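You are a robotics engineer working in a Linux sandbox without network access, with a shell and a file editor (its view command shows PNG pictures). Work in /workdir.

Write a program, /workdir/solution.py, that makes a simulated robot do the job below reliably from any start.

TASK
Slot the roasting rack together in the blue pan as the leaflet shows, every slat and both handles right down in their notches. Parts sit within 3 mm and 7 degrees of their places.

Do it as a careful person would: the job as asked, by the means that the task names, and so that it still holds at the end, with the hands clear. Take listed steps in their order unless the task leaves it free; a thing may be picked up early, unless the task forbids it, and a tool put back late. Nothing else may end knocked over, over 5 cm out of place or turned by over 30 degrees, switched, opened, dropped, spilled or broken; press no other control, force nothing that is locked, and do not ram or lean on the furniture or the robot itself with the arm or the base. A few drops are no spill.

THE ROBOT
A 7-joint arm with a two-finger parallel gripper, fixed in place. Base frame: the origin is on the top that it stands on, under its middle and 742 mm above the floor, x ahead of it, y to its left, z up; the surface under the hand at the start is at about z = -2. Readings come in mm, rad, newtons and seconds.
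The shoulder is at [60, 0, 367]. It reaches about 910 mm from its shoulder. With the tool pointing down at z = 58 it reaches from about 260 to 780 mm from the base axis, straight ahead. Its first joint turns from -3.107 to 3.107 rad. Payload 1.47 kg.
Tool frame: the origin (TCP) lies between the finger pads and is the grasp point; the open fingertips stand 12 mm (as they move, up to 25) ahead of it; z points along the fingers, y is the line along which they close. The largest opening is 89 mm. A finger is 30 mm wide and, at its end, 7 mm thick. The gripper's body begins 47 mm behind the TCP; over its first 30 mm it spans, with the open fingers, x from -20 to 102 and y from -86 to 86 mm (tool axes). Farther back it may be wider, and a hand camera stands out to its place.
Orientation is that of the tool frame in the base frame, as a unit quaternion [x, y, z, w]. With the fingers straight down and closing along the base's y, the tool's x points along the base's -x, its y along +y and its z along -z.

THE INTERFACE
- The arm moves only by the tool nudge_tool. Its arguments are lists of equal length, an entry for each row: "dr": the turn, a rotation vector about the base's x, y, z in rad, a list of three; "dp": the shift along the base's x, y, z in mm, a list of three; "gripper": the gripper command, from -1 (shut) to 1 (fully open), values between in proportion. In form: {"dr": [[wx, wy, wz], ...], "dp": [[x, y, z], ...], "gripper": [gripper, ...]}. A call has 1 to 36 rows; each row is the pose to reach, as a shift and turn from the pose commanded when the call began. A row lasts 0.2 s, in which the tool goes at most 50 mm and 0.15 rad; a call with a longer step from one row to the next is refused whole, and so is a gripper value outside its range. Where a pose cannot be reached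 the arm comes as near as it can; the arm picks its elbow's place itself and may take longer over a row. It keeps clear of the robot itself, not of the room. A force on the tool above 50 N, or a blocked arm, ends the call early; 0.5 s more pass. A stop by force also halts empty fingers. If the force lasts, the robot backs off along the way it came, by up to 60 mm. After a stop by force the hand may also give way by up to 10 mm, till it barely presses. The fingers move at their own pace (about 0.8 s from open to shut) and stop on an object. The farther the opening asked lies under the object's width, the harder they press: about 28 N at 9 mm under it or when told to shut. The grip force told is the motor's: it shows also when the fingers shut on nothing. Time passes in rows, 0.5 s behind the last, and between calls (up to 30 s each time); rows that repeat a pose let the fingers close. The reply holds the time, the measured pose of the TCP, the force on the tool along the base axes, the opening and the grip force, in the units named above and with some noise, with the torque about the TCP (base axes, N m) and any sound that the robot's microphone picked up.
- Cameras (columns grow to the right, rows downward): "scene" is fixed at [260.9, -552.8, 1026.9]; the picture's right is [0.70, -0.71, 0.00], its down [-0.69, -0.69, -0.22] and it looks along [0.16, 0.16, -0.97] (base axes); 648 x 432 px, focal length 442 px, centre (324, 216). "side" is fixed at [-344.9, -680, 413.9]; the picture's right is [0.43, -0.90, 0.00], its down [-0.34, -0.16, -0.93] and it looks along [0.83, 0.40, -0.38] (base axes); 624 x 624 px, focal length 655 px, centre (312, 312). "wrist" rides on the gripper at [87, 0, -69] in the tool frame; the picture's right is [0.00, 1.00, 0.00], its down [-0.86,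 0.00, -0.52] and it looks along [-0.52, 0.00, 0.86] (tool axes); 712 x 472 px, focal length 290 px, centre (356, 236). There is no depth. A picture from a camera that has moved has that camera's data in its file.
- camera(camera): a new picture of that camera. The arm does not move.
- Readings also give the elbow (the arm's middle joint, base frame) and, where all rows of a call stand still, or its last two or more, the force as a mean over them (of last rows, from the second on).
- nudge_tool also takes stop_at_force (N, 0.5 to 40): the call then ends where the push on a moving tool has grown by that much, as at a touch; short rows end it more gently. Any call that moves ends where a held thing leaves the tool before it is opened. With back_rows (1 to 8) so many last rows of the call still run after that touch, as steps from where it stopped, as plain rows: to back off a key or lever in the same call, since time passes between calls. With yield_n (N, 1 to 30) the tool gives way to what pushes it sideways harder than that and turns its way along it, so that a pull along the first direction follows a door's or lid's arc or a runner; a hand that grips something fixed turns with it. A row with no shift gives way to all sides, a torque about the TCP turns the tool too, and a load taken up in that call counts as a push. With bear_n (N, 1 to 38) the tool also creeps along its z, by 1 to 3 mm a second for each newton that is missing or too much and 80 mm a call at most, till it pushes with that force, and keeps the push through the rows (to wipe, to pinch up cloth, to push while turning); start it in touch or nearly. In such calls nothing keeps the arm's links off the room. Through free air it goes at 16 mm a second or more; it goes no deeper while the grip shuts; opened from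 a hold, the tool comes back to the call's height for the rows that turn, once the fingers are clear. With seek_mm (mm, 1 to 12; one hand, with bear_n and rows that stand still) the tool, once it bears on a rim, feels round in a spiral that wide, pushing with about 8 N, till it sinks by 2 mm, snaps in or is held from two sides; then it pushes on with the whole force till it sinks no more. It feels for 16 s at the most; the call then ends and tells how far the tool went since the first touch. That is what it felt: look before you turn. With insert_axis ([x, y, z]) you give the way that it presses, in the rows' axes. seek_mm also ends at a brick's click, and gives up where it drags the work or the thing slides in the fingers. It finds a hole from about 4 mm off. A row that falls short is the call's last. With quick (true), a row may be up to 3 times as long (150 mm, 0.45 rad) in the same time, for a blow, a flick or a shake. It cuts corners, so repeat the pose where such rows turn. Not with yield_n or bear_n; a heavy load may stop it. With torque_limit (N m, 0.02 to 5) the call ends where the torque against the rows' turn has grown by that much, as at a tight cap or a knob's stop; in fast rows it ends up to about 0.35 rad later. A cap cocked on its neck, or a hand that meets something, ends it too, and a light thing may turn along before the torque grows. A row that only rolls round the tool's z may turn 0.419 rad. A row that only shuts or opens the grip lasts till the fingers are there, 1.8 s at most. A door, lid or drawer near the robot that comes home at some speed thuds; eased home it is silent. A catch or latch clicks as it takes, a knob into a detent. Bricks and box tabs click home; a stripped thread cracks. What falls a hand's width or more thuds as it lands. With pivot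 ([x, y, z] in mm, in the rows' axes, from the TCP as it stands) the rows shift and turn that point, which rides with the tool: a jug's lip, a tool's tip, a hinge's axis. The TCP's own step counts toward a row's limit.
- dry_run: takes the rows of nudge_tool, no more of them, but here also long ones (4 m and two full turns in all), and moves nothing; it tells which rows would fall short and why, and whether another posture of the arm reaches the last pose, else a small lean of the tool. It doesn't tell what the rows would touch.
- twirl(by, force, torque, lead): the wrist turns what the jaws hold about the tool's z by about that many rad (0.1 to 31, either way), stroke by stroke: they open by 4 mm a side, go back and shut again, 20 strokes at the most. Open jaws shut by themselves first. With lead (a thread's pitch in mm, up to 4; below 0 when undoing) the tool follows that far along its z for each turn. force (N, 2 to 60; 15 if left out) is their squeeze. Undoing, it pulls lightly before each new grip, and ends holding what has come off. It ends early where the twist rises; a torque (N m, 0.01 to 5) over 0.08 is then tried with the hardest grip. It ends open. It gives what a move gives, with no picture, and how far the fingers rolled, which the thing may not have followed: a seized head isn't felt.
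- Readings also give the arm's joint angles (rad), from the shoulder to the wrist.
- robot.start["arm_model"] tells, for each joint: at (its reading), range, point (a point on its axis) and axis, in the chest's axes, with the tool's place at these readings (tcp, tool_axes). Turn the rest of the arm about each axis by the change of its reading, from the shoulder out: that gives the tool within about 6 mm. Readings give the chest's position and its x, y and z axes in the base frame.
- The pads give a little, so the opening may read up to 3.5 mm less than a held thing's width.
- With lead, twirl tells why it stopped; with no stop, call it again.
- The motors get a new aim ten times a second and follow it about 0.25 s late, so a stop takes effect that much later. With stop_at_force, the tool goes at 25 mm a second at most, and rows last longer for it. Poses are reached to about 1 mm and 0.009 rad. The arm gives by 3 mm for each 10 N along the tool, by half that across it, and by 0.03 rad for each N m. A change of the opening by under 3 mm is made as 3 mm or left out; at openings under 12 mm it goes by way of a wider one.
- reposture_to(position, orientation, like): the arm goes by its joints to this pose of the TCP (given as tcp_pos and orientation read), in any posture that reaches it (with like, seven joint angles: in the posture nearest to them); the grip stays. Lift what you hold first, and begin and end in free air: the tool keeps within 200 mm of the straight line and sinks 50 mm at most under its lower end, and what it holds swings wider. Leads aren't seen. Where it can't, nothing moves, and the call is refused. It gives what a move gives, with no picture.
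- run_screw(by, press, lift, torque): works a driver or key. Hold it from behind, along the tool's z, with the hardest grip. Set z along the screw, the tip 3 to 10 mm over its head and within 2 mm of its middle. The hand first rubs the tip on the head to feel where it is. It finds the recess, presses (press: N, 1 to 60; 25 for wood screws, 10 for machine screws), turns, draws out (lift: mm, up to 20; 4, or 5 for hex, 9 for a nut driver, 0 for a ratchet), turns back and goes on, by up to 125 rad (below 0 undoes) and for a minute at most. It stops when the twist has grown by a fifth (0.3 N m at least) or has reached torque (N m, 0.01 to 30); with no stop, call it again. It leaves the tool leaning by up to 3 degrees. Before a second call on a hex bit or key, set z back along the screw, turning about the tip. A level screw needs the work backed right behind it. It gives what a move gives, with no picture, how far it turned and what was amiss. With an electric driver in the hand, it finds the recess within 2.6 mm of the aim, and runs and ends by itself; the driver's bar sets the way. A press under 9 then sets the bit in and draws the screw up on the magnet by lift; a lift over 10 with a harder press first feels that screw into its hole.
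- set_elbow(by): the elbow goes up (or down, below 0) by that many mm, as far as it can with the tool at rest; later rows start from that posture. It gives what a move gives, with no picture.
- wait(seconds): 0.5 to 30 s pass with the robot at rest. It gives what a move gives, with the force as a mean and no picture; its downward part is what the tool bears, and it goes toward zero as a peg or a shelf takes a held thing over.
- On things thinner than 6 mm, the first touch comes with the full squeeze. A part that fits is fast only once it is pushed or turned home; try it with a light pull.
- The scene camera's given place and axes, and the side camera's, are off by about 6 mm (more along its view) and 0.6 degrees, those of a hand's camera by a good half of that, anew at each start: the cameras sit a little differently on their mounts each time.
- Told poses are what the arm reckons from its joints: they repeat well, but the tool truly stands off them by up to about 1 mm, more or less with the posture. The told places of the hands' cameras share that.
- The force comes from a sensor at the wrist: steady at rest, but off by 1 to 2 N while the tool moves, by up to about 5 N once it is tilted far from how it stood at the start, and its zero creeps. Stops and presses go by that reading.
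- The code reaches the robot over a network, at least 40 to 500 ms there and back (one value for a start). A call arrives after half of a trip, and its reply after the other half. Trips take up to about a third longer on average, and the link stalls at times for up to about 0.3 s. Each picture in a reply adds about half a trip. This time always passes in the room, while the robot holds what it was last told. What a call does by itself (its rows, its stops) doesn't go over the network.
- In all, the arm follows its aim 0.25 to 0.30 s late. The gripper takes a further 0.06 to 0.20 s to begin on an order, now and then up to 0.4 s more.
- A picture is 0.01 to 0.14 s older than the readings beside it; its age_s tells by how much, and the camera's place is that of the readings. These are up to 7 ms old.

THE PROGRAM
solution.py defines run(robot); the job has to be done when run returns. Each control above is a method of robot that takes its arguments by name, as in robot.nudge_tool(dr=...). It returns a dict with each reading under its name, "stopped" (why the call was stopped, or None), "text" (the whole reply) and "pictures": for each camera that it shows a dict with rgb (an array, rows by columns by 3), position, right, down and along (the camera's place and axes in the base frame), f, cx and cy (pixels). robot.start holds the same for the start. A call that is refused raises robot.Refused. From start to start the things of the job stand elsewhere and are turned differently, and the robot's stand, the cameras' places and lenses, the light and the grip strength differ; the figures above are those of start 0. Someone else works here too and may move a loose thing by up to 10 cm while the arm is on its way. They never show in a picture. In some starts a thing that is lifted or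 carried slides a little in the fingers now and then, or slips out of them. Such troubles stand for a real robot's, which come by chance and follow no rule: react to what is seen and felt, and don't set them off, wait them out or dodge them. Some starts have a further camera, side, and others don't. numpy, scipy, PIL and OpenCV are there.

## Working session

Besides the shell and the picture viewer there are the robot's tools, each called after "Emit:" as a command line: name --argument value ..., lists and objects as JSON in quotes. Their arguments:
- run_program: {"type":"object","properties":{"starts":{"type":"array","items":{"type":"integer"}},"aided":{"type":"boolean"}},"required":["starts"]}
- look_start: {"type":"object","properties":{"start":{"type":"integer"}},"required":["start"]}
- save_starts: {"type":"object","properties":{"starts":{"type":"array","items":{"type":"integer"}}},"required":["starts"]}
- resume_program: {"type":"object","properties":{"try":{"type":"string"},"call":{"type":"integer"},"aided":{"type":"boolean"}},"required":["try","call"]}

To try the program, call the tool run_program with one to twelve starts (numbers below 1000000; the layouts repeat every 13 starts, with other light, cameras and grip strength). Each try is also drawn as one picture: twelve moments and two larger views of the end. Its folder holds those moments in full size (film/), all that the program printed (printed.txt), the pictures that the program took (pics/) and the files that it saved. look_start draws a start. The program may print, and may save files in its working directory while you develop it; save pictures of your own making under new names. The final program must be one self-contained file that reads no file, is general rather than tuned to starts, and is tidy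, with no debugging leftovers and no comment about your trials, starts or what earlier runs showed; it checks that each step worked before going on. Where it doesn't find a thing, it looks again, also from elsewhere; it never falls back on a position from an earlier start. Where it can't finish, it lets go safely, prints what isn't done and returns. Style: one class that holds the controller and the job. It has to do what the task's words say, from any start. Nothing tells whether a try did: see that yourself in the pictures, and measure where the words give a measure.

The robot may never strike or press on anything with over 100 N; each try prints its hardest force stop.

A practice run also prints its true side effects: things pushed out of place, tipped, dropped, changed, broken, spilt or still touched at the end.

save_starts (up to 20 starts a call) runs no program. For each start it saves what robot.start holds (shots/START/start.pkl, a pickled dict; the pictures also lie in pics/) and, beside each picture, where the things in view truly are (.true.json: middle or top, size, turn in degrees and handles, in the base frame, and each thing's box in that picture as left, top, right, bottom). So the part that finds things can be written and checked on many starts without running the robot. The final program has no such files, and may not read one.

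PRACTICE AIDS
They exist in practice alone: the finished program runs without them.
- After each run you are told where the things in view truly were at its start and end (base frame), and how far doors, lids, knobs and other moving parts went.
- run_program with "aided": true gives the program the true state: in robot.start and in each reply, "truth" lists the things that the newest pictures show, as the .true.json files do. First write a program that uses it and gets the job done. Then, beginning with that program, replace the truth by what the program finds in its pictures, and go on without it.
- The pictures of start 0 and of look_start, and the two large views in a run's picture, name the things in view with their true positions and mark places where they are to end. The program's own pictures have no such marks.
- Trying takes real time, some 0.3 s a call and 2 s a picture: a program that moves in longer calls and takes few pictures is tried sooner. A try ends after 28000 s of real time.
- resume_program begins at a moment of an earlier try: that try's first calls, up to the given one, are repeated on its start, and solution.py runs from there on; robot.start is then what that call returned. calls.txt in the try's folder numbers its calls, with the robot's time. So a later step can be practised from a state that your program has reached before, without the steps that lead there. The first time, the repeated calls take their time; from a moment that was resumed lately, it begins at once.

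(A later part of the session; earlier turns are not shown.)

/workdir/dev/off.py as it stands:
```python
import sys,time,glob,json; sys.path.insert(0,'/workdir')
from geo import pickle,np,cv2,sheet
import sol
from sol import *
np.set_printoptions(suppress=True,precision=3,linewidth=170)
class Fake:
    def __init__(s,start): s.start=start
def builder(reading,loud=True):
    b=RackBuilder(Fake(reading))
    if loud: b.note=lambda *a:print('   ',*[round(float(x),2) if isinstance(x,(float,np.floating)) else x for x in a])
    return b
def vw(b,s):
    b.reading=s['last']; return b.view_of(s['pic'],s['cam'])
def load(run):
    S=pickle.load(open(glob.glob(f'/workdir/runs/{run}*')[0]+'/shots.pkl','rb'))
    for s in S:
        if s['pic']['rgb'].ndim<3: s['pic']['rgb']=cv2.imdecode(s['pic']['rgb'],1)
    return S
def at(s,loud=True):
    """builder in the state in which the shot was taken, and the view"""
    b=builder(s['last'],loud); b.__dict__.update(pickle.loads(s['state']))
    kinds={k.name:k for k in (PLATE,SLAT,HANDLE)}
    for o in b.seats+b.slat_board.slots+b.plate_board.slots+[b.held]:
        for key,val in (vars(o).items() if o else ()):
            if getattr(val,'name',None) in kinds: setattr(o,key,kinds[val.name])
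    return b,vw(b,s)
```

Emit:
run_program --starts '[2,0,9,5,8,3]' --aided true

```text
start 2: the program ran to its end; ended at 235 s after 205 calls; force stops 0; side effects: rack plate1 is still touched; picture: runs/008_start2/film.png
truly, at the start (base frame, mm): blue roasting pan middle [325.0, -334.0, 18.0], turned 76.0 degrees; notched plate middle [336.0, -2.0, 45.0], turned 179.0 degrees; notched plate middle [337.0, 48.0, 45.0], turned 179.0 degrees; red lifting handle middle [334.0, -102.0, 44.0], turned 179.0 degrees; steel slat middle [267.0, -740.0, 23.0], turned 175.0 degrees; steel slat middle [269.0, -709.0, 23.0], turned 175.0 degrees; steel slat middle [272.0, -678.0, 23.0], turned 175.0 degrees; steel slat middle [275.0, -647.0, 23.0], turned 175.0 degrees; steel slat middle [278.0, -616.0, 23.0], turned 175.0 degrees; steel slat middle [281.0, -585.0, 23.0], turned 175.0 degrees; steel slat middle [283.0, -555.0, 23.0], turned 175.0 degrees; red lifting handle middle [335.0, -52.0, 44.0], turned 179.0 degrees; rack leaflet middle [-23.0, -361.0, 132.0], turned 93.0 degrees; slat board middle [275.0, -647.0, 10.0], turned 85.0 degrees
truly, at the end (base frame, mm): blue roasting pan middle [363.0, -279.0, 18.0], turned 72.0 degrees; notched plate middle [336.0, 38.0, 45.0], turned 179.0 degrees; notched plate middle [385.0, -187.0, 174.0], turned 162.0 degrees; red lifting handle middle [334.0, -60.0, 44.0], turned 179.0 degrees; steel slat middle [261.0, -662.0, 23.0], turned 175.0 degrees; steel slat middle [264.0, -631.0, 23.0], turned 175.0 degrees; steel slat middle [266.0, -601.0, 23.0], turned 175.0 degrees; steel slat middle [265.0, -569.0, 23.0], turned 175.0 degrees; steel slat middle [272.0, -539.0, 23.0], turned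 175.0 degrees; steel slat middle [274.0, -508.0, 23.0], turned 175.0 degrees; steel slat middle [277.0, -477.0, 23.0], turned 175.0 degrees; red lifting handle middle [335.0, -12.0, 44.0], turned 179.0 degrees; plate board middle [336.0, 13.0, 12.0], turned 89.0 degrees; slat board middle [269.0, -569.0, 10.0], turned 85.0 degrees
Not done: a plate does not go into its place. Still to go in: plate, plate, slat, slat, slat, slat, slat, slat, slat, handle, handle.
calls 205 clock 234.9 cpu 6 |

start 0: the program ran to its end; ended at 245 s after 174 calls; force stops 0; side effects: rack plate1 is still touched; picture: runs/008_start0/film.png
truly, at the start (base frame, mm): blue roasting pan middle [456.0, -351.0, 16.0], turned -10.0 degrees; notched plate middle [771.0, -346.0, 43.0], turned 87.0 degrees; notched plate middle [821.0, -348.0, 43.0], turned 87.0 degrees; red lifting handle middle [672.0, -341.0, 43.0], turned 87.0 degrees; steel slat middle [43.0, -311.0, 21.0], turned 93.0 degrees; steel slat middle [74.0, -309.0, 21.0], turned 93.0 degrees; steel slat middle [105.0, -307.0, 21.0], turned 93.0 degrees; steel slat middle [136.0, -306.0, 21.0], turned 93.0 degrees; steel slat middle [167.0, -304.0, 21.0], turned 93.0 degrees; steel slat middle [198.0, -303.0, 21.0], turned 93.0 degrees; steel slat middle [229.0, -301.0, 21.0], turned 93.0 degrees; red lifting handle middle [722.0, -343.0, 43.0], turned 87.0 degrees; rack leaflet middle [490.0, -50.0, 131.0], turned -1.0 degrees
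truly, at the end (base frame, mm): blue roasting pan middle [314.0, -356.0, 16.0], turned -9.0 degrees; notched plate middle [630.0, -313.0, 43.0], turned 87.0 degrees; notched plate middle [220.0, -337.0, 190.0], turned 81.0 degrees; red lifting handle middle [528.0, -308.0, 43.0], turned 87.0 degrees; steel slat middle [-78.0, -309.0, 21.0], turned 93.0 degrees; steel slat middle [-47.0, -309.0, 21.0], turned 93.0 degrees; steel slat middle [-16.0, -307.0, 21.0], turned 93.0 degrees; steel slat middle [15.0, -305.0, 21.0], turned 93.0 degrees; steel slat middle [46.0, -304.0, 21.0], turned 93.0 degrees; steel slat middle [77.0, -302.0, 21.0], turned 93.0 degrees; steel slat middle [108.0, -300.0, 21.0], turned 93.0 degrees; red lifting handle middle [580.0, -311.0, 43.0], turned 87.0 degrees; slat board middle [15.0, -305.0, 8.0], turned 3.0 degrees; rack leaflet middle [490.0, -50.0, 131.0], turned -1.0 degrees; plate board middle [605.0, -312.0, 10.0], turned -3.0 degrees
Not done: a plate does not go into its place. Still to go in: plate, plate, slat, slat, slat, slat, slat, slat, slat, handle, handle.
calls 174 clock 244.6 cpu 6 |

start 9: the program ran to its end; ended at 234 s after 178 calls; force stops 0; side effects: rack plate1 is still touched; picture: runs/008_start9/film.png
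truly, at the start (base frame, mm): blue roasting pan middle [217.0, 526.0, 18.0], turned 91.0 degrees; notched plate middle [235.0, 871.0, 45.0], turned 171.0 degrees; notched plate middle [243.0, 920.0, 45.0], turned 171.0 degrees; red lifting handle middle [219.0, 772.0, 45.0], turned 171.0 degrees; steel slat middle [288.0, 133.0, 23.0], turned -169.0 degrees; steel slat middle [282.0, 163.0, 23.0], turned -169.0 degrees; steel slat middle [276.0, 194.0, 23.0], turned -169.0 degrees; steel slat middle [270.0, 224.0, 23.0], turned -169.0 degrees; steel slat middle [264.0, 255.0, 23.0], turned -169.0 degrees; steel slat middle [258.0, 285.0, 23.0], turned -169.0 degrees; steel slat middle [252.0, 315.0, 23.0], turned -169.0 degrees; red lifting handle middle [227.0, 821.0, 45.0], turned 171.0 degrees; slat board middle [270.0, 224.0, 10.0], turned 101.0 degrees; rack leaflet middle [-76.0, 490.0, 133.0], turned 91.0 degrees
truly, at the end (base frame, mm): blue roasting pan middle [260.0, 331.0, 18.0], turned 92.0 degrees; notched plate middle [173.0, 643.0, 45.0], turned 171.0 degrees; notched plate middle [254.0, 424.0, 187.0], turned -178.0 degrees; red lifting handle middle [157.0, 542.0, 45.0], turned 171.0 degrees; steel slat middle [334.0, -45.0, 23.0], turned -168.0 degrees; steel slat middle [325.0, -15.0, 23.0], turned -168.0 degrees; steel slat middle [318.0, 16.0, 23.0], turned -168.0 degrees; steel slat middle [312.0, 46.0, 23.0], turned -168.0 degrees; steel slat middle [306.0, 76.0, 23.0], turned -168.0 degrees; steel slat middle [299.0, 107.0, 23.0], turned -168.0 degrees; steel slat middle [293.0, 137.0, 23.0], turned -168.0 degrees; red lifting handle middle [165.0, 593.0, 45.0], turned 171.0 degrees; plate board middle [169.0, 618.0, 12.0], turned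 81.0 degrees; rack leaflet middle [-76.0, 490.0, 133.0], turned 91.0 degrees; slat board middle [312.0, 46.0, 10.0], turned 102.0 degrees
Not done: a plate does not go into its place. Still to go in: plate, plate, slat, slat, slat, slat, slat, slat, slat, handle, handle.
calls 178 clock 233.5 cpu 6 |

start 5: the program ran to its end; ended at 541 s after 349 calls; force stops 0; side effects: none; picture: runs/008_start5/film.png
truly, at the start (base frame, mm): blue roasting pan middle [486.0, -314.0, 17.0], turned -75.0 degrees; notched plate middle [794.0, -286.0, 44.0], turned 93.0 degrees; notched plate middle [843.0, -283.0, 44.0], turned 93.0 degrees; red lifting handle middle [694.0, -290.0, 43.0], turned 93.0 degrees; steel slat middle [66.0, -286.0, 22.0], turned 92.0 degrees; steel slat middle [97.0, -285.0, 22.0], turned 92.0 degrees; steel slat middle [128.0, -284.0, 22.0], turned 92.0 degrees; steel slat middle [159.0, -282.0, 22.0], turned 92.0 degrees; steel slat middle [190.0, -281.0, 22.0], turned 92.0 degrees; steel slat middle [221.0, -280.0, 22.0], turned 92.0 degrees; steel slat middle [252.0, -278.0, 22.0], turned 92.0 degrees; red lifting handle middle [744.0, -288.0, 43.0], turned 93.0 degrees; rack leaflet middle [510.0, -12.0, 131.0], turned 4.0 degrees
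truly, at the end (base frame, mm): blue roasting pan middle [357.0, -315.0, 17.0], turned -75.0 degrees; notched plate middle [382.0, -406.0, 36.0], turned -165.0 degrees; notched plate middle [331.0, -223.0, 36.0], turned -165.0 degrees; red lifting handle middle [551.0, -271.0, 43.0], turned 94.0 degrees; steel slat middle [357.0, -315.0, 38.0], turned 106.0 degrees; steel slat middle [380.0, -308.0, 43.0], turned 106.0 degrees; steel slat middle [403.0, -302.0, 49.0], turned 106.0 degrees; steel slat middle [426.0, -295.0, 54.0], turned 106.0 degrees; steel slat middle [288.0, -333.0, 54.0], turned 106.0 degrees; steel slat middle [311.0, -327.0, 49.0], turned 106.0 degrees; steel slat middle [334.0, -321.0, 43.0], turned 106.0 degrees; red lifting handle middle [264.0, -339.0, 81.0], turned 106.0 degrees; slat board middle [72.0, -286.0, 9.0], turned 3.0 degrees; plate board middle [628.0, -266.0, 11.0], turned 4.0 degrees; rack leaflet middle [510.0, -12.0, 131.0], turned 4.0 degrees
Traceback (most recent call last):
  File "solution.py", line 1148, in run
    d.run()
    ~~~~~^^
  File "solution.py", line 1024, in run
    self.build()
    ~~~~~~~~~~^^
  File "solution.py", line 1016, in build
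    self.fit_part(seat)
    ~~~~~~~~~~~~~^^^^^^
  File "solution.py", line 1119, in fit_part
    return super().fit_part(seat)
           ~~~~~~~~~~~~~~~~^^^^^^
  File "solution.py", line 1007, in fit_part
    self.stands_upright(seat)
    ~~~~~~~~~~~~~~~~~~~^^^^^^
  File "solution.py", line 996, in stands_upright
    pose = self.trace_line(view, HANDLE, self.seat_pose(seat), seat.at[2], 3, 0.0)
           ^^^^^^^^^^^^^^^
AttributeError: 'Dev' object has no attribute 'trace_line'

calls 349 clock 540.4 cpu 8 |

start 8: the program ran to its end; ended at 247 s after 185 calls; force stops 0; side effects: rack plate1 is still touched; picture: runs/008_start8/film.png
truly, at the start (base frame, mm): blue roasting pan middle [207.0, -387.0, 15.0], turned 85.0 degrees; notched plate middle [319.0, -70.0, 42.0], turned 174.0 degrees; notched plate middle [324.0, -20.0, 42.0], turned 174.0 degrees; red lifting handle middle [309.0, -169.0, 42.0], turned 174.0 degrees; steel slat middle [194.0, -773.0, 20.0], turned 173.0 degrees; steel slat middle [197.0, -742.0, 20.0], turned 173.0 degrees; steel slat middle [201.0, -711.0, 20.0], turned 173.0 degrees; steel slat middle [205.0, -681.0, 20.0], turned 173.0 degrees; steel slat middle [209.0, -650.0, 20.0], turned 173.0 degrees; steel slat middle [213.0, -619.0, 20.0], turned 173.0 degrees; steel slat middle [216.0, -588.0, 20.0], turned 173.0 degrees; red lifting handle middle [314.0, -120.0, 42.0], turned 174.0 degrees; rack leaflet middle [-62.0, -356.0, 130.0], turned 77.0 degrees; plate board middle [316.0, -95.0, 9.0], turned 84.0 degrees
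truly, at the end (base frame, mm): blue roasting pan middle [250.0, -307.0, 15.0], turned 83.0 degrees; notched plate middle [325.0, -20.0, 42.0], turned 173.0 degrees; notched plate middle [256.0, -212.0, 188.0], turned 173.0 degrees; red lifting handle middle [313.0, -119.0, 42.0], turned 173.0 degrees; steel slat middle [190.0, -683.0, 20.0], turned 172.0 degrees; steel slat middle [194.0, -652.0, 20.0], turned 172.0 degrees; steel slat middle [198.0, -621.0, 20.0], turned 172.0 degrees; steel slat middle [198.0, -589.0, 20.0], turned 172.0 degrees; steel slat middle [207.0, -560.0, 20.0], turned 172.0 degrees; steel slat middle [211.0, -529.0, 20.0], turned 172.0 degrees; steel slat middle [216.0, -498.0, 20.0], turned 172.0 degrees; red lifting handle middle [319.0, -70.0, 42.0], turned 173.0 degrees; plate board middle [322.0, -45.0, 9.0], turned 83.0 degrees; rack leaflet middle [-62.0, -356.0, 130.0], turned 77.0 degrees; slat board middle [203.0, -590.0, 7.0], turned 82.0 degrees
Not done: a plate does not go into its place. Still to go in: plate, plate, slat, slat, slat, slat, slat, slat, slat, handle, handle.
calls 185 clock 247.1 cpu 6 |

start 3: the program ran to its end; ended at 284 s after 176 calls; force stops 0; side effects: rack plate1 is still touched; picture: runs/008_start3/film.png
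truly, at the start (base frame, mm): blue roasting pan middle [461.0, -315.0, 12.0], turned -2.0 degrees; notched plate middle [792.0, -327.0, 39.0], turned 84.0 degrees; notched plate middle [842.0, -332.0, 39.0], turned 84.0 degrees; red lifting handle middle [692.0, -316.0, 38.0], turned 84.0 degrees; steel slat middle [63.0, -336.0, 17.0], turned 96.0 degrees; steel slat middle [94.0, -333.0, 17.0], turned 96.0 degrees; steel slat middle [125.0, -330.0, 17.0], turned 96.0 degrees; steel slat middle [155.0, -326.0, 17.0], turned 96.0 degrees; steel slat middle [186.0, -323.0, 17.0], turned 96.0 degrees; steel slat middle [217.0, -319.0, 17.0], turned 96.0 degrees; steel slat middle [248.0, -316.0, 17.0], turned 96.0 degrees; red lifting handle middle [742.0, -321.0, 38.0], turned 84.0 degrees; slat board middle [155.0, -326.0, 4.0], turned 6.0 degrees
truly, at the end (base frame, mm): blue roasting pan middle [333.0, -293.0, 12.0], turned -3.0 degrees; notched plate middle [641.0, -281.0, 39.0], turned 84.0 degrees; notched plate middle [235.0, -285.0, 186.0], turned 87.0 degrees; red lifting handle middle [540.0, -270.0, 38.0], turned 84.0 degrees; steel slat middle [-48.0, -347.0, 17.0], turned 96.0 degrees; steel slat middle [-16.0, -343.0, 17.0], turned 97.0 degrees; steel slat middle [14.0, -340.0, 17.0], turned 97.0 degrees; steel slat middle [45.0, -336.0, 17.0], turned 97.0 degrees; steel slat middle [76.0, -333.0, 17.0], turned 97.0 degrees; steel slat middle [107.0, -329.0, 17.0], turned 97.0 degrees; steel slat middle [138.0, -326.0, 17.0], turned 97.0 degrees; red lifting handle middle [592.0, -276.0, 38.0], turned 84.0 degrees; slat board middle [45.0, -336.0, 4.0], turned 7.0 degrees; rack leaflet middle [454.0, -11.0, 126.0], turned 0.0 degrees; plate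 board middle [616.0, -278.0, 6.0], turned -6.0 degrees
Not done: a plate does not go into its place. Still to go in: plate, plate, slat, slat, slat, slat, slat, slat, slat, handle, handle.
calls 176 clock 283.9 cpu 6 |
```

```bash
cd /workdir; for s in 2 0 9; do echo == $s; sed -n '/=== PART 0/,$p' runs/008_start$s/log.txt | grep -v LOOK | head -27 | cut -c1-120; done; echo; sed -n '/=== PART 0/,$p' runs/008_start5/log.txt | grep -v 'LOOK\|find\|grip' | cut -c1-120 | sed -n '1,42p;100,140p'
```

```text
== 2
  56   87.5 === PART 0 plate
  58   91.9 find plate board [335.69 14.05 6.26] 0.95
  58   91.9 trace -0.50 -0.00 0.46 0.95
  61   96.8 grip 2.70 [-0.40 -0.40 0.00] [0.33 -0.32 0.10]
  63   98.5 TRUE in hand [-21.15 -0.13 36.40 5.00] 2.70
  69  105.0 TRUE SHIFT [-21.03 -0.08 37.85 8.00] 2.70
  70  106.0 rim [345.24 -278.95 1.32 -0.06] [40 25] 92 0.14
  70  106.0 inhand 2.48 -1.07 2.35 19.51 7.65
  72  106.9 TRUE SHIFT [-21.56 0.05 34.20 5.00] 3.10
  73  109.5 hover [1.47 -0.94 32.00] [-0.01 -0.11 0.22]
  74  109.5 TRUE SHIFT [-22.66 0.10 30.17 6.00] 2.70
  76  113.2 ease 28.90 [3.85 -0.29 16.50] [0.03 -0.04 0.14]
  78  115.2 ease 28.90 [2.22 -0.59 13.50] [0.05 0.08 0.13]
  80  117.2 ease 29.00 [0.77 -0.21 13.00] [-0.01 0.02 -0.03]
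  89  123.9 rim [342.50 -278.10 1.33 0.11] [60 11] 71 0.14
  91  125.9 find pan [338.24 -278.95 1.33] 1.00
  91  125.9 rim [341.42 -278.15 1.33 -0.11] [59 42] 102 0.11
  99  131.9 rim [341.56 -277.98 1.33 -0.05] [61 33] 94 0.13
  99  131.9 inhand -1.08 -1.36 2.90 21.16 9.40
 101  132.9 TRUE SHIFT [-22.49 0.07 29.88 4.00] 3.10
 102  135.5 hover [1.90 -0.92 25.20] [-0.11 0.01 0.13]
 103  135.5 TRUE SHIFT [-23.30 0.09 27.76 1.00] 2.70
 106  140.8 ease 16.60 [-6.37 -0.39 -3.82] [0.06 0.19 -0.09]
 108  142.8 ease 16.60 [-4.33 0.34 -3.31] [0.05 0.06 -0.11]
 110  144.8 ease 16.60 [-2.10 -0.22 -2.11] [0.10 0.17 0.09]
 111  144.8 TRUE SHIFT [-23.25 0.22 29.00 3.00] 2.70
 112  146.2 TRUE SHIFT [-22.42 0.18 32.05 5.00] 2.70
== 0
  56  107.2 === PART 0 plate
  58  109.2 find plate board [603.93 -311.86 4.67] 0.94
  58  109.2 trace 0.50 1.80 -0.23 0.93
  61  114.4 grip 2.80 [-0.10 0.10 0.20] [0.02 0.13 0.40]
  63  116.1 TRUE in hand [-20.62 0.08 11.93 0.00] 2.80
  70  124.9 rim [314.76 -356.61 2.99 -1.66] [49 45] 100 0.20
  70  124.9 inhand 1.90 -0.80 3.19 16.23 5.53
  73  128.9 hover [0.19 0.05 22.90] [0.09 0.07 -0.04]
  74  128.9 TRUE SHIFT [-19.19 -0.28 9.65 5.00] 2.80
  76  133.9 ease 7.30 [1.59 1.06 -7.10] [-0.04 -0.15 -0.05]
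  78  136.1 ease 7.20 [0.23 0.16 -7.00] [-0.01 -0.13 -0.01]
  79  137.4 ease 7.20 [0.25 0.26 -7.10] [-0.01 -0.10 -0.02]
  88  145.2 rim [314.79 -357.08 2.98 -1.05] [54 46] 100 0.12
  88  145.2 inhand 2.16 -0.82 3.75 19.15 3.71
  91  149.2 hover [0.33 -0.07 23.20] [0.25 0.06 0.05]
  94  154.5 ease 7.40 [-1.78 0.79 -7.40] [-0.06 -0.09 -0.06]
  96  156.7 ease 7.40 [-0.68 1.32 -9.40] [-0.05 -0.10 -0.05]
  98  158.9 ease 7.40 [-0.59 1.31 -9.30] [-0.06 -0.12 -0.07]
 107  166.8 rim [314.74 -356.67 2.98 -1.33] [54 45] 99 0.15
 107  166.8 inhand -0.15 -0.86 3.78 21.07 4.03
 110  170.8 hover [-0.16 -0.39 23.10] [0.00 0.00 0.06]
 113  175.7 ease 7.10 [-1.94 1.73 -8.50] [0.01 -0.08 0.00]
 115  177.9 ease 7.10 [-0.74 0.32 -7.20] [-0.01 -0.12 0.01]
 117  180.1 ease 7.10 [-0.63 0.41 -7.30] [0.01 -0.12 0.02]
 126  188.1 rim [314.47 -356.72 2.98 -1.43] [54 43] 99 0.13
 126  188.1 inhand -0.13 -0.74 3.65 17.14 3.78
 129  192.1 hover [0.07 -0.53 23.10] [0.10 0.24 -0.20]
== 9
  59  110.9 === PART 0 plate
  61  112.6 find plate board [169.27 616.07 6.13] 0.91
  61  112.6 trace 0.50 1.30 -0.11 0.86
  64  117.5 grip 3.20 [0.10 0.20 0.00] [-0.07 0.27 -0.20]
  66  119.1 TRUE in hand [-24.51 -0.16 13.20 2.00] 2.90
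  73  126.0 rim [260.37 331.78 1.61 0.88] [46 31] 86 0.17
  73  126.0 inhand 2.18 -0.33 3.49 22.35 8.12
  76  129.4 hover [0.54 0.19 24.30] [0.11 0.23 0.20]
  78  130.9 TRUE SHIFT [-23.96 -0.29 10.30 5.00] 2.90
  80  135.6 ease 9.00 [-3.75 1.59 -4.60] [-0.06 0.10 0.04]
  82  137.5 ease 9.00 [-3.65 1.50 -4.90] [-0.06 0.10 0.04]
  84  139.4 ease 9.00 [-3.03 0.82 -5.30] [-0.07 0.27 0.09]
  93  146.2 rim [260.27 331.63 1.61 1.03] [45 32] 85 0.12
  93  146.2 inhand 1.38 -0.52 2.75 24.21 5.25
  96  149.6 hover [-0.23 -0.13 23.10] [0.11 0.12 -0.06]
  99  154.5 ease 8.90 [-1.47 2.06 -6.40] [-0.05 -0.03 0.03]
 101  156.4 ease 8.90 [0.19 0.51 -5.70] [-0.02 -0.04 0.01]
 102  157.6 ease 8.90 [0.29 0.42 -5.80] [-0.01 -0.09 0.02]
 111  164.4 rim [260.17 331.65 1.61 0.93] [46 32] 85 0.17
 111  164.4 inhand -0.17 -0.36 2.78 25.35 5.86
 114  167.8 hover [0.08 0.61 22.80] [0.00 0.00 -0.06]
 117  172.8 ease 8.80 [-0.75 1.27 -6.70] [-0.07 -0.30 -0.04]
 119  174.8 ease 8.80 [0.29 0.21 -5.70] [-0.01 -0.14 0.01]
 120  175.9 ease 8.80 [0.49 0.32 -5.70] [-0.00 -0.16 0.01]
 125  179.7 TRUE SHIFT [-24.73 -0.31 15.05 1.00] 2.90
 129  182.7 rim [260.26 331.40 1.61 0.90] [45 32] 85 0.17
 129  182.7 inhand -0.13 -0.59 2.93 26.88 6.09

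  66  125.1 === PART 0 plate
  68  127.4 trace 1.50 1.00 -0.11 0.95
  73  134.9 TRUE in hand [-21.77 -0.15 14.75 4.00] 2.80
  80  145.0 rim [358.09 -314.61 1.84 -0.33] [58 43] 101 0.13
  80  145.0 inhand 1.86 -0.46 3.13 17.03 4.99
  83  149.5 hover [0.65 -0.13 24.20] [0.02 -0.11 -0.05]
  84  149.5 TRUE SHIFT [-21.37 0.17 14.04 2.00] 2.80
  85  153.5 ease 4.50 [0.51 0.04 -0.90] [0.05 -0.15 0.01]
  86  153.5 TRUE SHIFT [-21.50 0.09 13.30 0.00] 3.10
  86  154.9 ease 2.20 [2.36 -0.29 -1.10] [0.04 -0.09 0.07]
  88  157.4 ease 2.20 [-1.20 -1.26 -6.20] [0.08 0.16 -0.02]
  90  159.8 ease 2.20 [-1.01 -0.07 -5.40] [0.04 0.12 -0.04]
  92  162.2 ease 2.20 [-1.00 -0.48 -5.90] [0.01 -0.10 0.05]
  98  172.0 pressed 0.10
  99  173.2 TRUE seat [1.90 -0.51 -0.40] 0 pan [-1.09 -0.39]
  99  173.2 === PART 1 plate
 101  177.6 trace -10.50 -0.40 0.34 0.97
 106  185.4 TRUE in hand [-21.14 0.58 11.58 0.00] 2.80
 113  195.5 rim [356.56 -314.17 1.84 -0.95] [52 42] 98 0.11
 113  195.5 inhand 0.06 -0.78 3.09 3.93 4.03
 122  204.2 rim [356.71 -314.32 1.84 -0.69] [56 42] 99 0.10
 122  204.2 inhand 0.14 -0.84 3.03 12.52 5.41
 125  208.8 hover [0.27 -0.67 23.10] [0.02 -0.11 0.01]
 127  212.8 ease 3.00 [-0.34 0.11 -0.20] [-0.02 0.03 0.02]
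 128  214.2 ease 0.20 [-0.05 0.19 -0.10] [-0.01 -0.01 0.01]
 133  222.1 pressed -0.30
 134  223.3 TRUE seat [0.42 1.07 -0.40] 1 pan [0.29 -0.68]
 134  223.3 === PART 2 slat
 136  228.0 trace 1.50 0.30 0.11 0.97
 141  235.1 TRUE in hand [-28.30 0.33 19.43 0.00] 2.80
 148  244.6 rim [356.86 -315.13 1.84 -0.90] [30 113] 145 0.14
 148  244.6 inhand 0.88 -0.73 2.93 24.43 12.18
 151  249.1 hover [0.57 0.45 22.70] [0.09 -0.07 0.11]
 153  253.1 ease 3.80 [-0.26 -0.18 -0.10] [-0.03 0.03 0.00]
 154  254.6 ease 0.80 [0.03 -0.10 -0.10] [-0.02 0.00 -0.01]
 159  262.2 pressed -0.30
 160  263.4 TRUE seat [1.05 -0.43 -0.40] 0 pan [0.14 0.13]
 160  263.4 === PART 3 slat
 162  266.3 trace 0.00 0.20 0.11 0.99
 167  273.4 TRUE in hand [-28.71 0.35 18.33 0.00] 2.80
 174  281.9 rim [357.02 -315.26 1.84 -1.07] [30 111] 142 0.13
 174  281.9 inhand 0.09 -0.66 2.98 20.98 12.73
 320  499.6 === PART 9 handle
 322  502.1 trace -1.00 0.70 0.11 0.99
 322  502.1 lean 0.99
 327  509.6 TRUE in hand [-22.22 -0.69 30.84 1.00] 13.70
 334  518.5 rim [357.21 -314.81 1.84 -1.20] [53 83] 140 0.11
 334  518.5 inhand 0.77 -1.00 2.89 10.19 10.55
 337  523.0 hover [0.32 0.09 22.28] [-0.16 -0.02 0.09]
 339  527.0 ease 3.68 [0.11 -0.39 -0.00] [-0.06 -0.02 0.00]
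 340  528.4 ease 0.58 [-0.03 0.10 0.20] [0.00 -0.01 -0.00]
 346  537.8 pressed 0.28
 349  540.4 rim [356.92 -314.71 1.84 -0.93] [38 48] 88 0.10
 349  540.4 TRUE seat [1.46 0.03 -0.62] 0 pan [0.08 -0.29]
 349  540.4 Traceback (most recent call last):
  File "solution.py", line 1148, in run
    d.run()
    ~~~~~^^
  File "solution.py", line 1024, in run
    self.build()
    ~~~~~~~~~~^^
  File "solution.py", line 1016, in build
    self.fit_part(seat)
    ~~~~~~~~~~~~~^^^^^^
  File "solution.py", line 1119, in fit_part
    return super().fit_part(seat)
           ~~~~~~~~~~~~~~~~^^^^^^
  File "solution.py", line 1007, in fit_part
    self.stands_upright(seat)
    ~~~~~~~~~~~~~~~~~~~^^^^^^
  File "solution.py", line 996, in stands_upright
    pose = self.trace_line(view, HANDLE, self.seat_pose(seat), seat.at[2], 3, 0.0)
           ^^^^^^^^^^^^^^^
AttributeError: 'Dev' object has no attribute 'trace_line'
```

```bash
cd /workdir && cat > dev/tr.py <<'E'
"""python3 dev/tr.py run from to kind: true pose of nearest part in tool frame per call"""
from off import *
T=pickle.load(open(glob.glob(f'runs/{sys.argv[1]}*')[0]+'/truths.pkl','rb'))
for c,tcp,q,op,f,tq,tr in T:
    if not int(sys.argv[2])<=c<=int(sys.argv[3]): continue
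    rot=Rotation.from_quat(q).as_matrix(); tcp=np.array(tcp)
    ps=[t for t in tr if t['name'].endswith(sys.argv[4])]
    if not ps: continue
    t=min(ps,key=lambda t:np.linalg.norm((t['centre']-tcp)@rot*[.3,1,1]))
    pan=[p for p in tr if 'pan' in p['name']]
    rp=((np.array(t['centre'])-pan[0]['centre'])@rot).round(1)[:2] if pan else ''
    print(c,tcp.round(1),op,((t['centre']-tcp)@rot).round(1),t['tilt'],t['foot_top_z'],rp,(f@rot).round(1),(tq@rot).round(3))
E
python3 dev/tr.py 008_start2 59 76 plate; python3 dev/tr.py 008_start0 60 77 plate;  python3 dev/tr.py 008_start9 63 80 plate; grep -h "hover\|inhand" runs/008_start{8,3}/log.txt | head -0; sed -n 60,64p runs/008_start2/calls.txt | cut -c1-250
```

```text
59 [357.8  88.4  93.2] 24.1 [-20.9  -0.2  48.2] 0 [12.0, 78.0] [ -14.6 -368.8] [0.  0.1 0.4] [ 0.01 -0.   -0.01]
60 [358.3  88.4  55.8] 24.1 [-21.3  -0.2  10.8] 0 [12.0, 78.0] [ -14.6 -368.8] [0.1 0.4 0.1] [ 0.04  -0.011 -0.01 ]
61 [358.2  88.4  55.9] 2.7 [-21.2  -0.2  10.9] 0 [12.0, 78.0] [ -14.6 -368.8] [-0.4  0.4 -0. ] [0.043 0.159 0.   ]
62 [357.8  88.3  81.2] 2.7 [-21.9  -0.3  35.2] 0 [13.0, 80.0] [ -15.6 -368.8] [-0.   0.1  2.5] [0.001 0.06  0.   ]
63 [ 437.3 -206.3   99.5] 2.7 [-21.2  -0.1  36.4] 5 [21.0, 105.0] [ 49.6 -94.5] [-2.   1.1 -1.5] [-0.022  0.15   0.041]
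65 [ 437.2 -205.4   98.9] 3.1 [-21.1  -0.3  36.8] 6 [19.0, 105.0] [ 49.2 -95.5] [-0.9  1.4 -1.1] [-0.071  0.163  0.061]
66 [ 396.9 -194.3   97.2] 2.7 [-20.6   0.   37.2] 6 [15.0, 105.0] [  8.  -96.3] [0.1 0.3 2.5] [ 0.032  0.043 -0.01 ]
68 [ 396.9 -194.3   97.5] 2.7 [-20.6   0.   37.5] 6 [16.0, 105.0] [  8.  -96.3] [-0.   0.2  2.6] [ 0.037  0.063 -0.   ]
69 [ 378.9 -190.2  100.1] 2.7 [-21.   -0.1  37.8] 8 [15.0, 110.0] [ -5.5 -95.5] [5.6 0.3 0.6] [ 0.011  0.162 -0.04 ]
71 [ 386.4 -191.3   97. ] 3.1 [-21.   0.  37.] 7 [14.0, 106.0] [  1.1 -95.4] [0.1 1.2 2.8] [ 0.031  0.002 -0.09 ]
72 [ 387.9 -192.3   81.2] 3.1 [-21.6   0.1  34.2] 5 [4.0, 90.0] [  2.6 -94.6] [ -8.2  -1.  -22.8] [ 0.047 -0.177 -0.12 ]
73 [ 388.5 -192.6   79.9] 3.1 [-22.3  -0.1  32.9] 5 [4.0, 90.0] [  2.7 -94.6] [ -6.4  -0.1 -21.9] [ 0.046 -0.105 -0.15 ]
74 [ 388.8 -192.5   77.3] 2.7 [-22.7   0.1  30.2] 6 [4.0, 90.0] [  2.8 -94.6] [0.  0.1 2.8] [0.012 0.048 0.   ]
75 [ 389.  -192.7   77. ] 2.7 [-22.9  -0.   29.9] 6 [4.0, 90.0] [  2.8 -94.6] [-0.1  0.2  2.8] [ 0.025  0.056 -0.01 ]
76 [ 389.1 -192.7   76.8] 2.7 [-22.9  -0.   29.7] 6 [4.0, 90.0] [  2.7 -94.6] [-2.6 -0.4 -5.4] [ 0.077 -0.144 -0.01 ]
60 [ 679.8 -336.3   55.5] 23.4 [-20.3   0.7  12.6] 0 [10.0, 76.0] [ -55.6 -364. ] [-0.1 -0.3 -0.2] [-0.06   0.013 -0.01 ]
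61 [ 679.7 -336.1   55.4] 2.8 [-20.    0.6  12.5] 0 [10.0, 76.0] [ -56.6 -363.8] [-0.1  0.1 -0.2] [-0.09   0.004  0.01 ]
62 [ 679.7 -336.5   79.8] 2.8 [-20.5   0.6  11.8] 0 [34.0, 101.0] [ -55.6 -363.9] [ 0.1 -0.3  2.4] [-0.028  0.051  0.   ]
63 [ 209.9 -411.4   96.9] 2.8 [-20.6   0.1  11.9] 0 [52.0, 118.0] [50.2 94.5] [ 0.3 -0.3  2.2] [-0.049  0.008 -0.01 ]
65 [ 210.2 -411.4   97.1] 2.8 [-20.6   0.4  12.1] 0 [52.0, 118.0] [50.2 94.5] [ 0.1 -0.3  2.3] [-0.043  0.047 -0.01 ]
66 [ 216.6 -370.1   98.3] 2.8 [-21.4  -0.1  12.3] 0 [53.0, 119.0] [ 7.6 94.1] [ 0.3 -0.5  2.6] [-0.051 -0.002 -0.01 ]
68 [ 216.3 -369.9   97.5] 2.8 [-21.    0.6  12.5] 0 [52.0, 119.0] [ 7.7 95. ] [ 0.4 -0.4  2.6] [-0.051 -0.002 -0.01 ]
69 [ 219.6 -348.5   97.9] 2.8 [-20.8  -0.2  11.9] 0 [53.0, 119.0] [-13.6  94.3] [ 0.1 -0.3  2.6] [-0.046  0.028 -0.01 ]
71 [ 217.9 -360.5   97.7] 2.8 [-20.7   0.   11.8] 0 [53.0, 119.0] [-1.9 94.5] [ 0.4 -0.1  2.5] [-0.013 -0.018 -0.01 ]
72 [ 218.1 -360.2   72.9] 2.8 [-20.4   0.2  11.9] 0 [28.0, 94.0] [-1.4 94.4] [ 0.5 -0.4  2.2] [-0.054 -0.022  0.   ]
73 [ 218.2 -360.4   70.3] 2.8 [-20.6   0.4  11.3] 0 [25.0, 92.0] [-1.4 94.4] [ 0.3 -0.2  2.4] [-0.038  0.016  0.   ]
74 [ 217.8 -360.9   56.7] 2.8 [-19.2  -0.3   9.6] 5 [5.0, 88.0] [ 0.4 94. ] [ 0.3 -0.   2.6] [-0.01   0.002 -0.01 ]
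75 [ 218.  -361.6   54.7] 2.8 [-19.9   0.    9.6] 5 [2.0, 88.0] [ 0.4 94. ] [ 2.6  0.4 -0.8] [-0.082 -0.139 -0.05 ]
76 [ 217.9 -361.6   54.7] 2.8 [-19.9  -0.1   9.7] 5 [2.0, 88.0] [ 0.4 94. ] [ 1.9  0.8 -4.7] [-0.081 -0.129 -0.05 ]
77 [ 217.9 -361.7   54.6] 2.8 [-20.   -0.    9.5] 5 [2.0, 88.0] [ 0.4 94. ] [ 0.6 -0.1 -5. ] [-0.054 -0.154 -0.02 ]
63 [206.1 687.8  56.3] 23.6 [-24.4  -0.5  11.3] 0 [12.0, 78.0] [-132.4 -343.7] [ 0.2 -0.1 -0.2] [-0.023 -0.017  0.01 ]
64 [206.1 687.8  56.2] 3.2 [-24.3   0.6  11.2] 0 [12.0, 78.0] [-132.9 -342.4] [ 0.1 -0.2 -0. ] [-0.031 -0.005  0.05 ]
65 [206.2 687.   80.9] 2.9 [-24.4   0.8  11.9] 1 [36.0, 103.0] [-131.9 -341.8] [-0.   0.   2.9] [-0.009  0.072  0.01 ]
66 [331.5 428.6  98.2] 2.9 [-24.5  -0.2  13.2] 2 [47.0, 122.0] [ 50.  -94.6] [-0.   0.   2.6] [-0.012  0.07  -0.   ]
68 [331.3 429.   98.5] 2.9 [-25.3   0.2  13.5] 2 [48.0, 122.0] [ 49.  -94.6] [ 0.2 -0.2  2.5] [-0.031  0.039 -0.   ]
69 [289.6 427.5  97.9] 2.9 [-25.6   0.6  13.9] 2 [47.0, 122.0] [  7.6 -93.9] [ 0.1 -0.2  2.6] [-0.031  0.039  0.01 ]
71 [289.7 427.7  98.2] 2.9 [-24.7  -0.2  13.2] 2 [47.0, 122.0] [  8.6 -94.9] [ 0.2 -0.2  2.5] [-0.031  0.029  0.01 ]
72 [267.3 426.3  97.7] 2.9 [-25.3   0.3  13.7] 2 [47.0, 121.0] [-14.5 -93.6] [ 0.1 -0.2  2.4] [-0.022  0.039  0.   ]
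74 [280.4 427.6  98.1] 2.9 [-25.4   0.7  13.1] 2 [47.0, 122.0] [ -1.4 -94.3] [ 0.  -0.2  2.7] [-0.032  0.059 -0.   ]
75 [280.6 427.7  73. ] 2.9 [-25.6  -0.2  13. ] 2 [23.0, 96.0] [ -1.4 -95.2] [ 0.4 -0.3  2.2] [-0.022  0.049  0.01 ]
76 [280.5 427.7  72.5] 2.9 [-24.5  -0.2  13.6] 2 [23.0, 96.0] [ -0.6 -95.2] [ 2.6  0.2 -0. ] [-0.016 -0.121 -0.02 ]
77 [279.6 427.5  68.2] 2.9 [-24.6  -0.4  12.2] 1 [22.0, 90.0] [ -1.5 -95.1] [-0.3  0.4  2.7] [-0.043  0.068  0.04 ]
78 [279.  427.5  57.2] 2.9 [-24.   -0.3  10.3] 5 [4.0, 90.0] [ -1.9 -95.2] [ 0.  -0.3  1.8] [-0.023  0.099  0.02 ]
79 [279.  427.5  57.3] 2.9 [-24.   -0.3  10.4] 5 [4.0, 90.0] [ -1.9 -95.2] [ 0.1 -0.3  2.2] [0.009 0.02  0.04 ]
80 [279.2 427.8  57.2] 2.9 [-23.2   0.   10.3] 5 [4.0, 90.0] [ -0.9 -95.1] [-1.2  1.8 -4.6] [-0.079 -0.023  0.02 ]
60 95.4 s nudge_tool
61 96.8 s nudge_tool
62 98.5 s nudge_tool
63 101.9 s nudge_tool
64 101.9 s camera
```

```bash
cd /workdir && grep "TRUE in hand" runs/008_start{5,8,3}/log.txt | cut -c9-; grep -c "SHIFT" runs/008_start*/log.txt;  grep "ease\|pressed\|TRUE seat\|inhand" runs/008_start5/log.txt | sed -n '20,50p' | cut -c12-90; python3 dev/tr.py 008_start5 70 80 plate; grep -h "slid \|relaxed" runs/008_start{2,9}/log.txt
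```

```text
_start5/log.txt:  73  134.9 TRUE in hand [-21.77 -0.15 14.75 4.00] 2.80
_start5/log.txt: 106  185.4 TRUE in hand [-21.14 0.58 11.58 0.00] 2.80
_start5/log.txt: 141  235.1 TRUE in hand [-28.30 0.33 19.43 0.00] 2.80
_start5/log.txt: 167  273.4 TRUE in hand [-28.71 0.35 18.33 0.00] 2.80
_start5/log.txt: 193  311.7 TRUE in hand [-28.43 -0.22 18.43 0.00] 2.80
_start5/log.txt: 219  350.0 TRUE in hand [-29.29 0.11 18.19 0.00] 2.80
_start5/log.txt: 245  388.4 TRUE in hand [-29.57 0.05 18.36 0.00] 2.80
_start5/log.txt: 272  429.1 TRUE in hand [-28.99 -0.50 18.81 0.00] 2.80
_start5/log.txt: 300  469.7 TRUE in hand [-28.47 0.87 18.62 0.00] 2.80
_start5/log.txt: 327  509.6 TRUE in hand [-22.22 -0.69 30.84 1.00] 13.70
_start8/log.txt:  73  124.3 TRUE in hand [-20.53 0.21 11.15 1.00] 2.60
_start3/log.txt:  63  129.8 TRUE in hand [-23.74 0.11 11.13 0.00] 2.70
runs/008_start0/log.txt:1
runs/008_start2/log.txt:14
runs/008_start3/log.txt:1
runs/008_start5/log.txt:2
runs/008_start8/log.txt:7
runs/008_start9/log.txt:5
 inhand 0.09 -0.66 2.98 20.98 12.73
 ease 2.37 [-0.25 0.14 -0.00] [0.03 0.03 0.00]
 ease -0.13 [0.48 0.14 -2.60] [0.02 -0.22 -0.00]
 pressed -0.33
 TRUE seat [0.88 0.68 -0.83] 0 pan [-0.02 0.26]
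 inhand 0.60 -0.77 3.08 20.71 12.46
 ease 3.27 [0.48 0.13 0.20] [0.02 -0.04 -0.00]
 ease 0.27 [0.14 0.25 -1.30] [0.03 -0.16 -0.00]
 pressed -0.63
 TRUE seat [0.94 -0.16 -0.83] 0 pan [0.03 0.36]
 inhand 0.47 -0.80 3.02 22.13 12.15
 ease 2.74 [-0.19 -0.05 -0.20] [-0.01 0.06 0.01]
 ease 0.34 [-0.23 0.46 -2.20] [0.01 0.21 0.02]
 pressed -0.46
 TRUE seat [0.79 -0.38 -0.26] 0 pan [-0.09 0.03]
 inhand -0.03 -1.07 3.06 19.85 12.98
 ease 3.54 [0.73 -0.01 -0.20] [-0.02 -0.05 -0.01]
 ease 0.44 [0.63 -0.03 -0.40] [-0.03 -0.07 0.00]
 pressed -0.66
 TRUE seat [0.45 0.34 -0.26] 0 pan [-0.19 0.16]
 inhand 0.47 -0.49 2.80 10.35 12.45
 ease 3.81 [0.75 1.04 -0.60] [-0.05 -0.04 0.01]
 ease 1.01 [-0.05 0.19 -0.20] [-0.01 -0.00 -0.00]
 ease 0.51 [-0.58 0.26 -5.60] [-0.00 -0.02 -0.01]
 pressed -0.39
 TRUE seat [1.06 -0.25 -0.69] 0 pan [-0.42 -0.15]
 inhand 0.91 -1.01 3.06 21.75 12.31
 ease 3.91 [0.36 0.20 -0.20] [0.01 0.05 -0.01]
 ease 1.01 [0.48 0.13 -0.50] [-0.01 0.05 -0.01]
 ease 0.61 [-0.98 0.56 -4.60] [-0.06 0.06 -0.02]
 pressed -0.39
70 [ 704.3 -282.8   55.2] 24.1 [-20.9  -0.   11.2] 0 [11.0, 77.0] [ -30.4 -348.7] [0.1 0.1 0.1] [ 0.021 -0.009  0.   ]
71 [ 704.1 -282.9   55.1] 3.1 [-21.   -0.2  11. ] 0 [11.0, 77.0] [ -30.8 -348.7] [ 0.  -0.1 -0.1] [-0.01  -0.001  0.06 ]
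72 [ 704.3 -283.2   79.8] 2.8 [-21.3  -0.1  10.7] 0 [35.0, 102.0] [ -30.3 -348.7] [ 0.3 -0.1  2.6] [-0.001  0.01   0.01 ]
73 [ 399.  -204.4   96.8] 2.8 [-21.8  -0.2  14.8] 4 [42.0, 121.0] [ 48.3 -95.8] [-0.   0.   2.5] [-0.004  0.051  0.01 ]
75 [ 399.2 -204.6   96.9] 2.8 [-21.9  -0.4  14.9] 4 [42.0, 122.0] [ 48.3 -95.8] [-0.1  0.2  2.6] [ 0.013  0.066 -0.   ]
76 [ 358.9 -216.1   97.1] 2.8 [-21.7   0.2  15.2] 3 [43.0, 121.0] [  6.1 -94.9] [-0.1 -0.4  2.5] [-0.075  0.083  0.01 ]
78 [ 359.  -216.    97.4] 2.8 [-21.8   0.2  15.4] 3 [43.0, 122.0] [  6.3 -94.7] [ 0.1 -0.1  2.8] [-0.013  0.048  0.   ]
79 [ 338.3 -221.9   96.9] 2.8 [-22.1   0.2  15. ] 3 [43.0, 121.0] [-15.7 -94.5] [ 0.  -0.1  2.7] [-0.016  0.058  0.01 ]
  27   46.9 slid 2.70 [-0.10 -7.60 -0.20] [-0.24 -0.12 0.05] [-0.37 0.36 0.00]
  28   47.7 relaxed [0.00 -2.70 0.60] [-0.37 0.06 0.00]
  39   64.6 slid 2.70 [-3.60 -5.50 0.60] [-0.18 0.00 -0.15] [-1.22 2.00 -0.50]
  40   65.4 relaxed [1.20 -1.80 -0.10] [-1.22 2.00 -0.50]
  51   82.7 slid 2.70 [0.80 -7.20 -1.10] [-0.15 0.02 0.00] [-0.82 0.18 2.70]
  52   83.5 relaxed [0.10 -2.70 -0.30] [-1.02 -0.02 1.00]
  28   51.9 slid 2.90 [-1.90 7.60 0.70] [0.23 -0.35 0.02] [0.05 0.18 0.00]
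  29   52.6 relaxed [-0.20 1.00 0.10] [-0.35 0.58 -0.10]
  41   78.2 slid 3.20 [-3.00 5.00 4.20] [0.06 0.19 0.27] [0.41 -0.45 0.60]
  42   79.0 relaxed [0.30 -0.60 3.30] [0.41 -0.35 0.50]
  54  106.0 slid 13.70 [1.10 7.20 -0.20] [0.08 0.11 -0.16] [0.33 -0.73 1.39]
  55  106.7 relaxed [-1.10 1.10 1.40] [0.33 -0.43 1.09]
```

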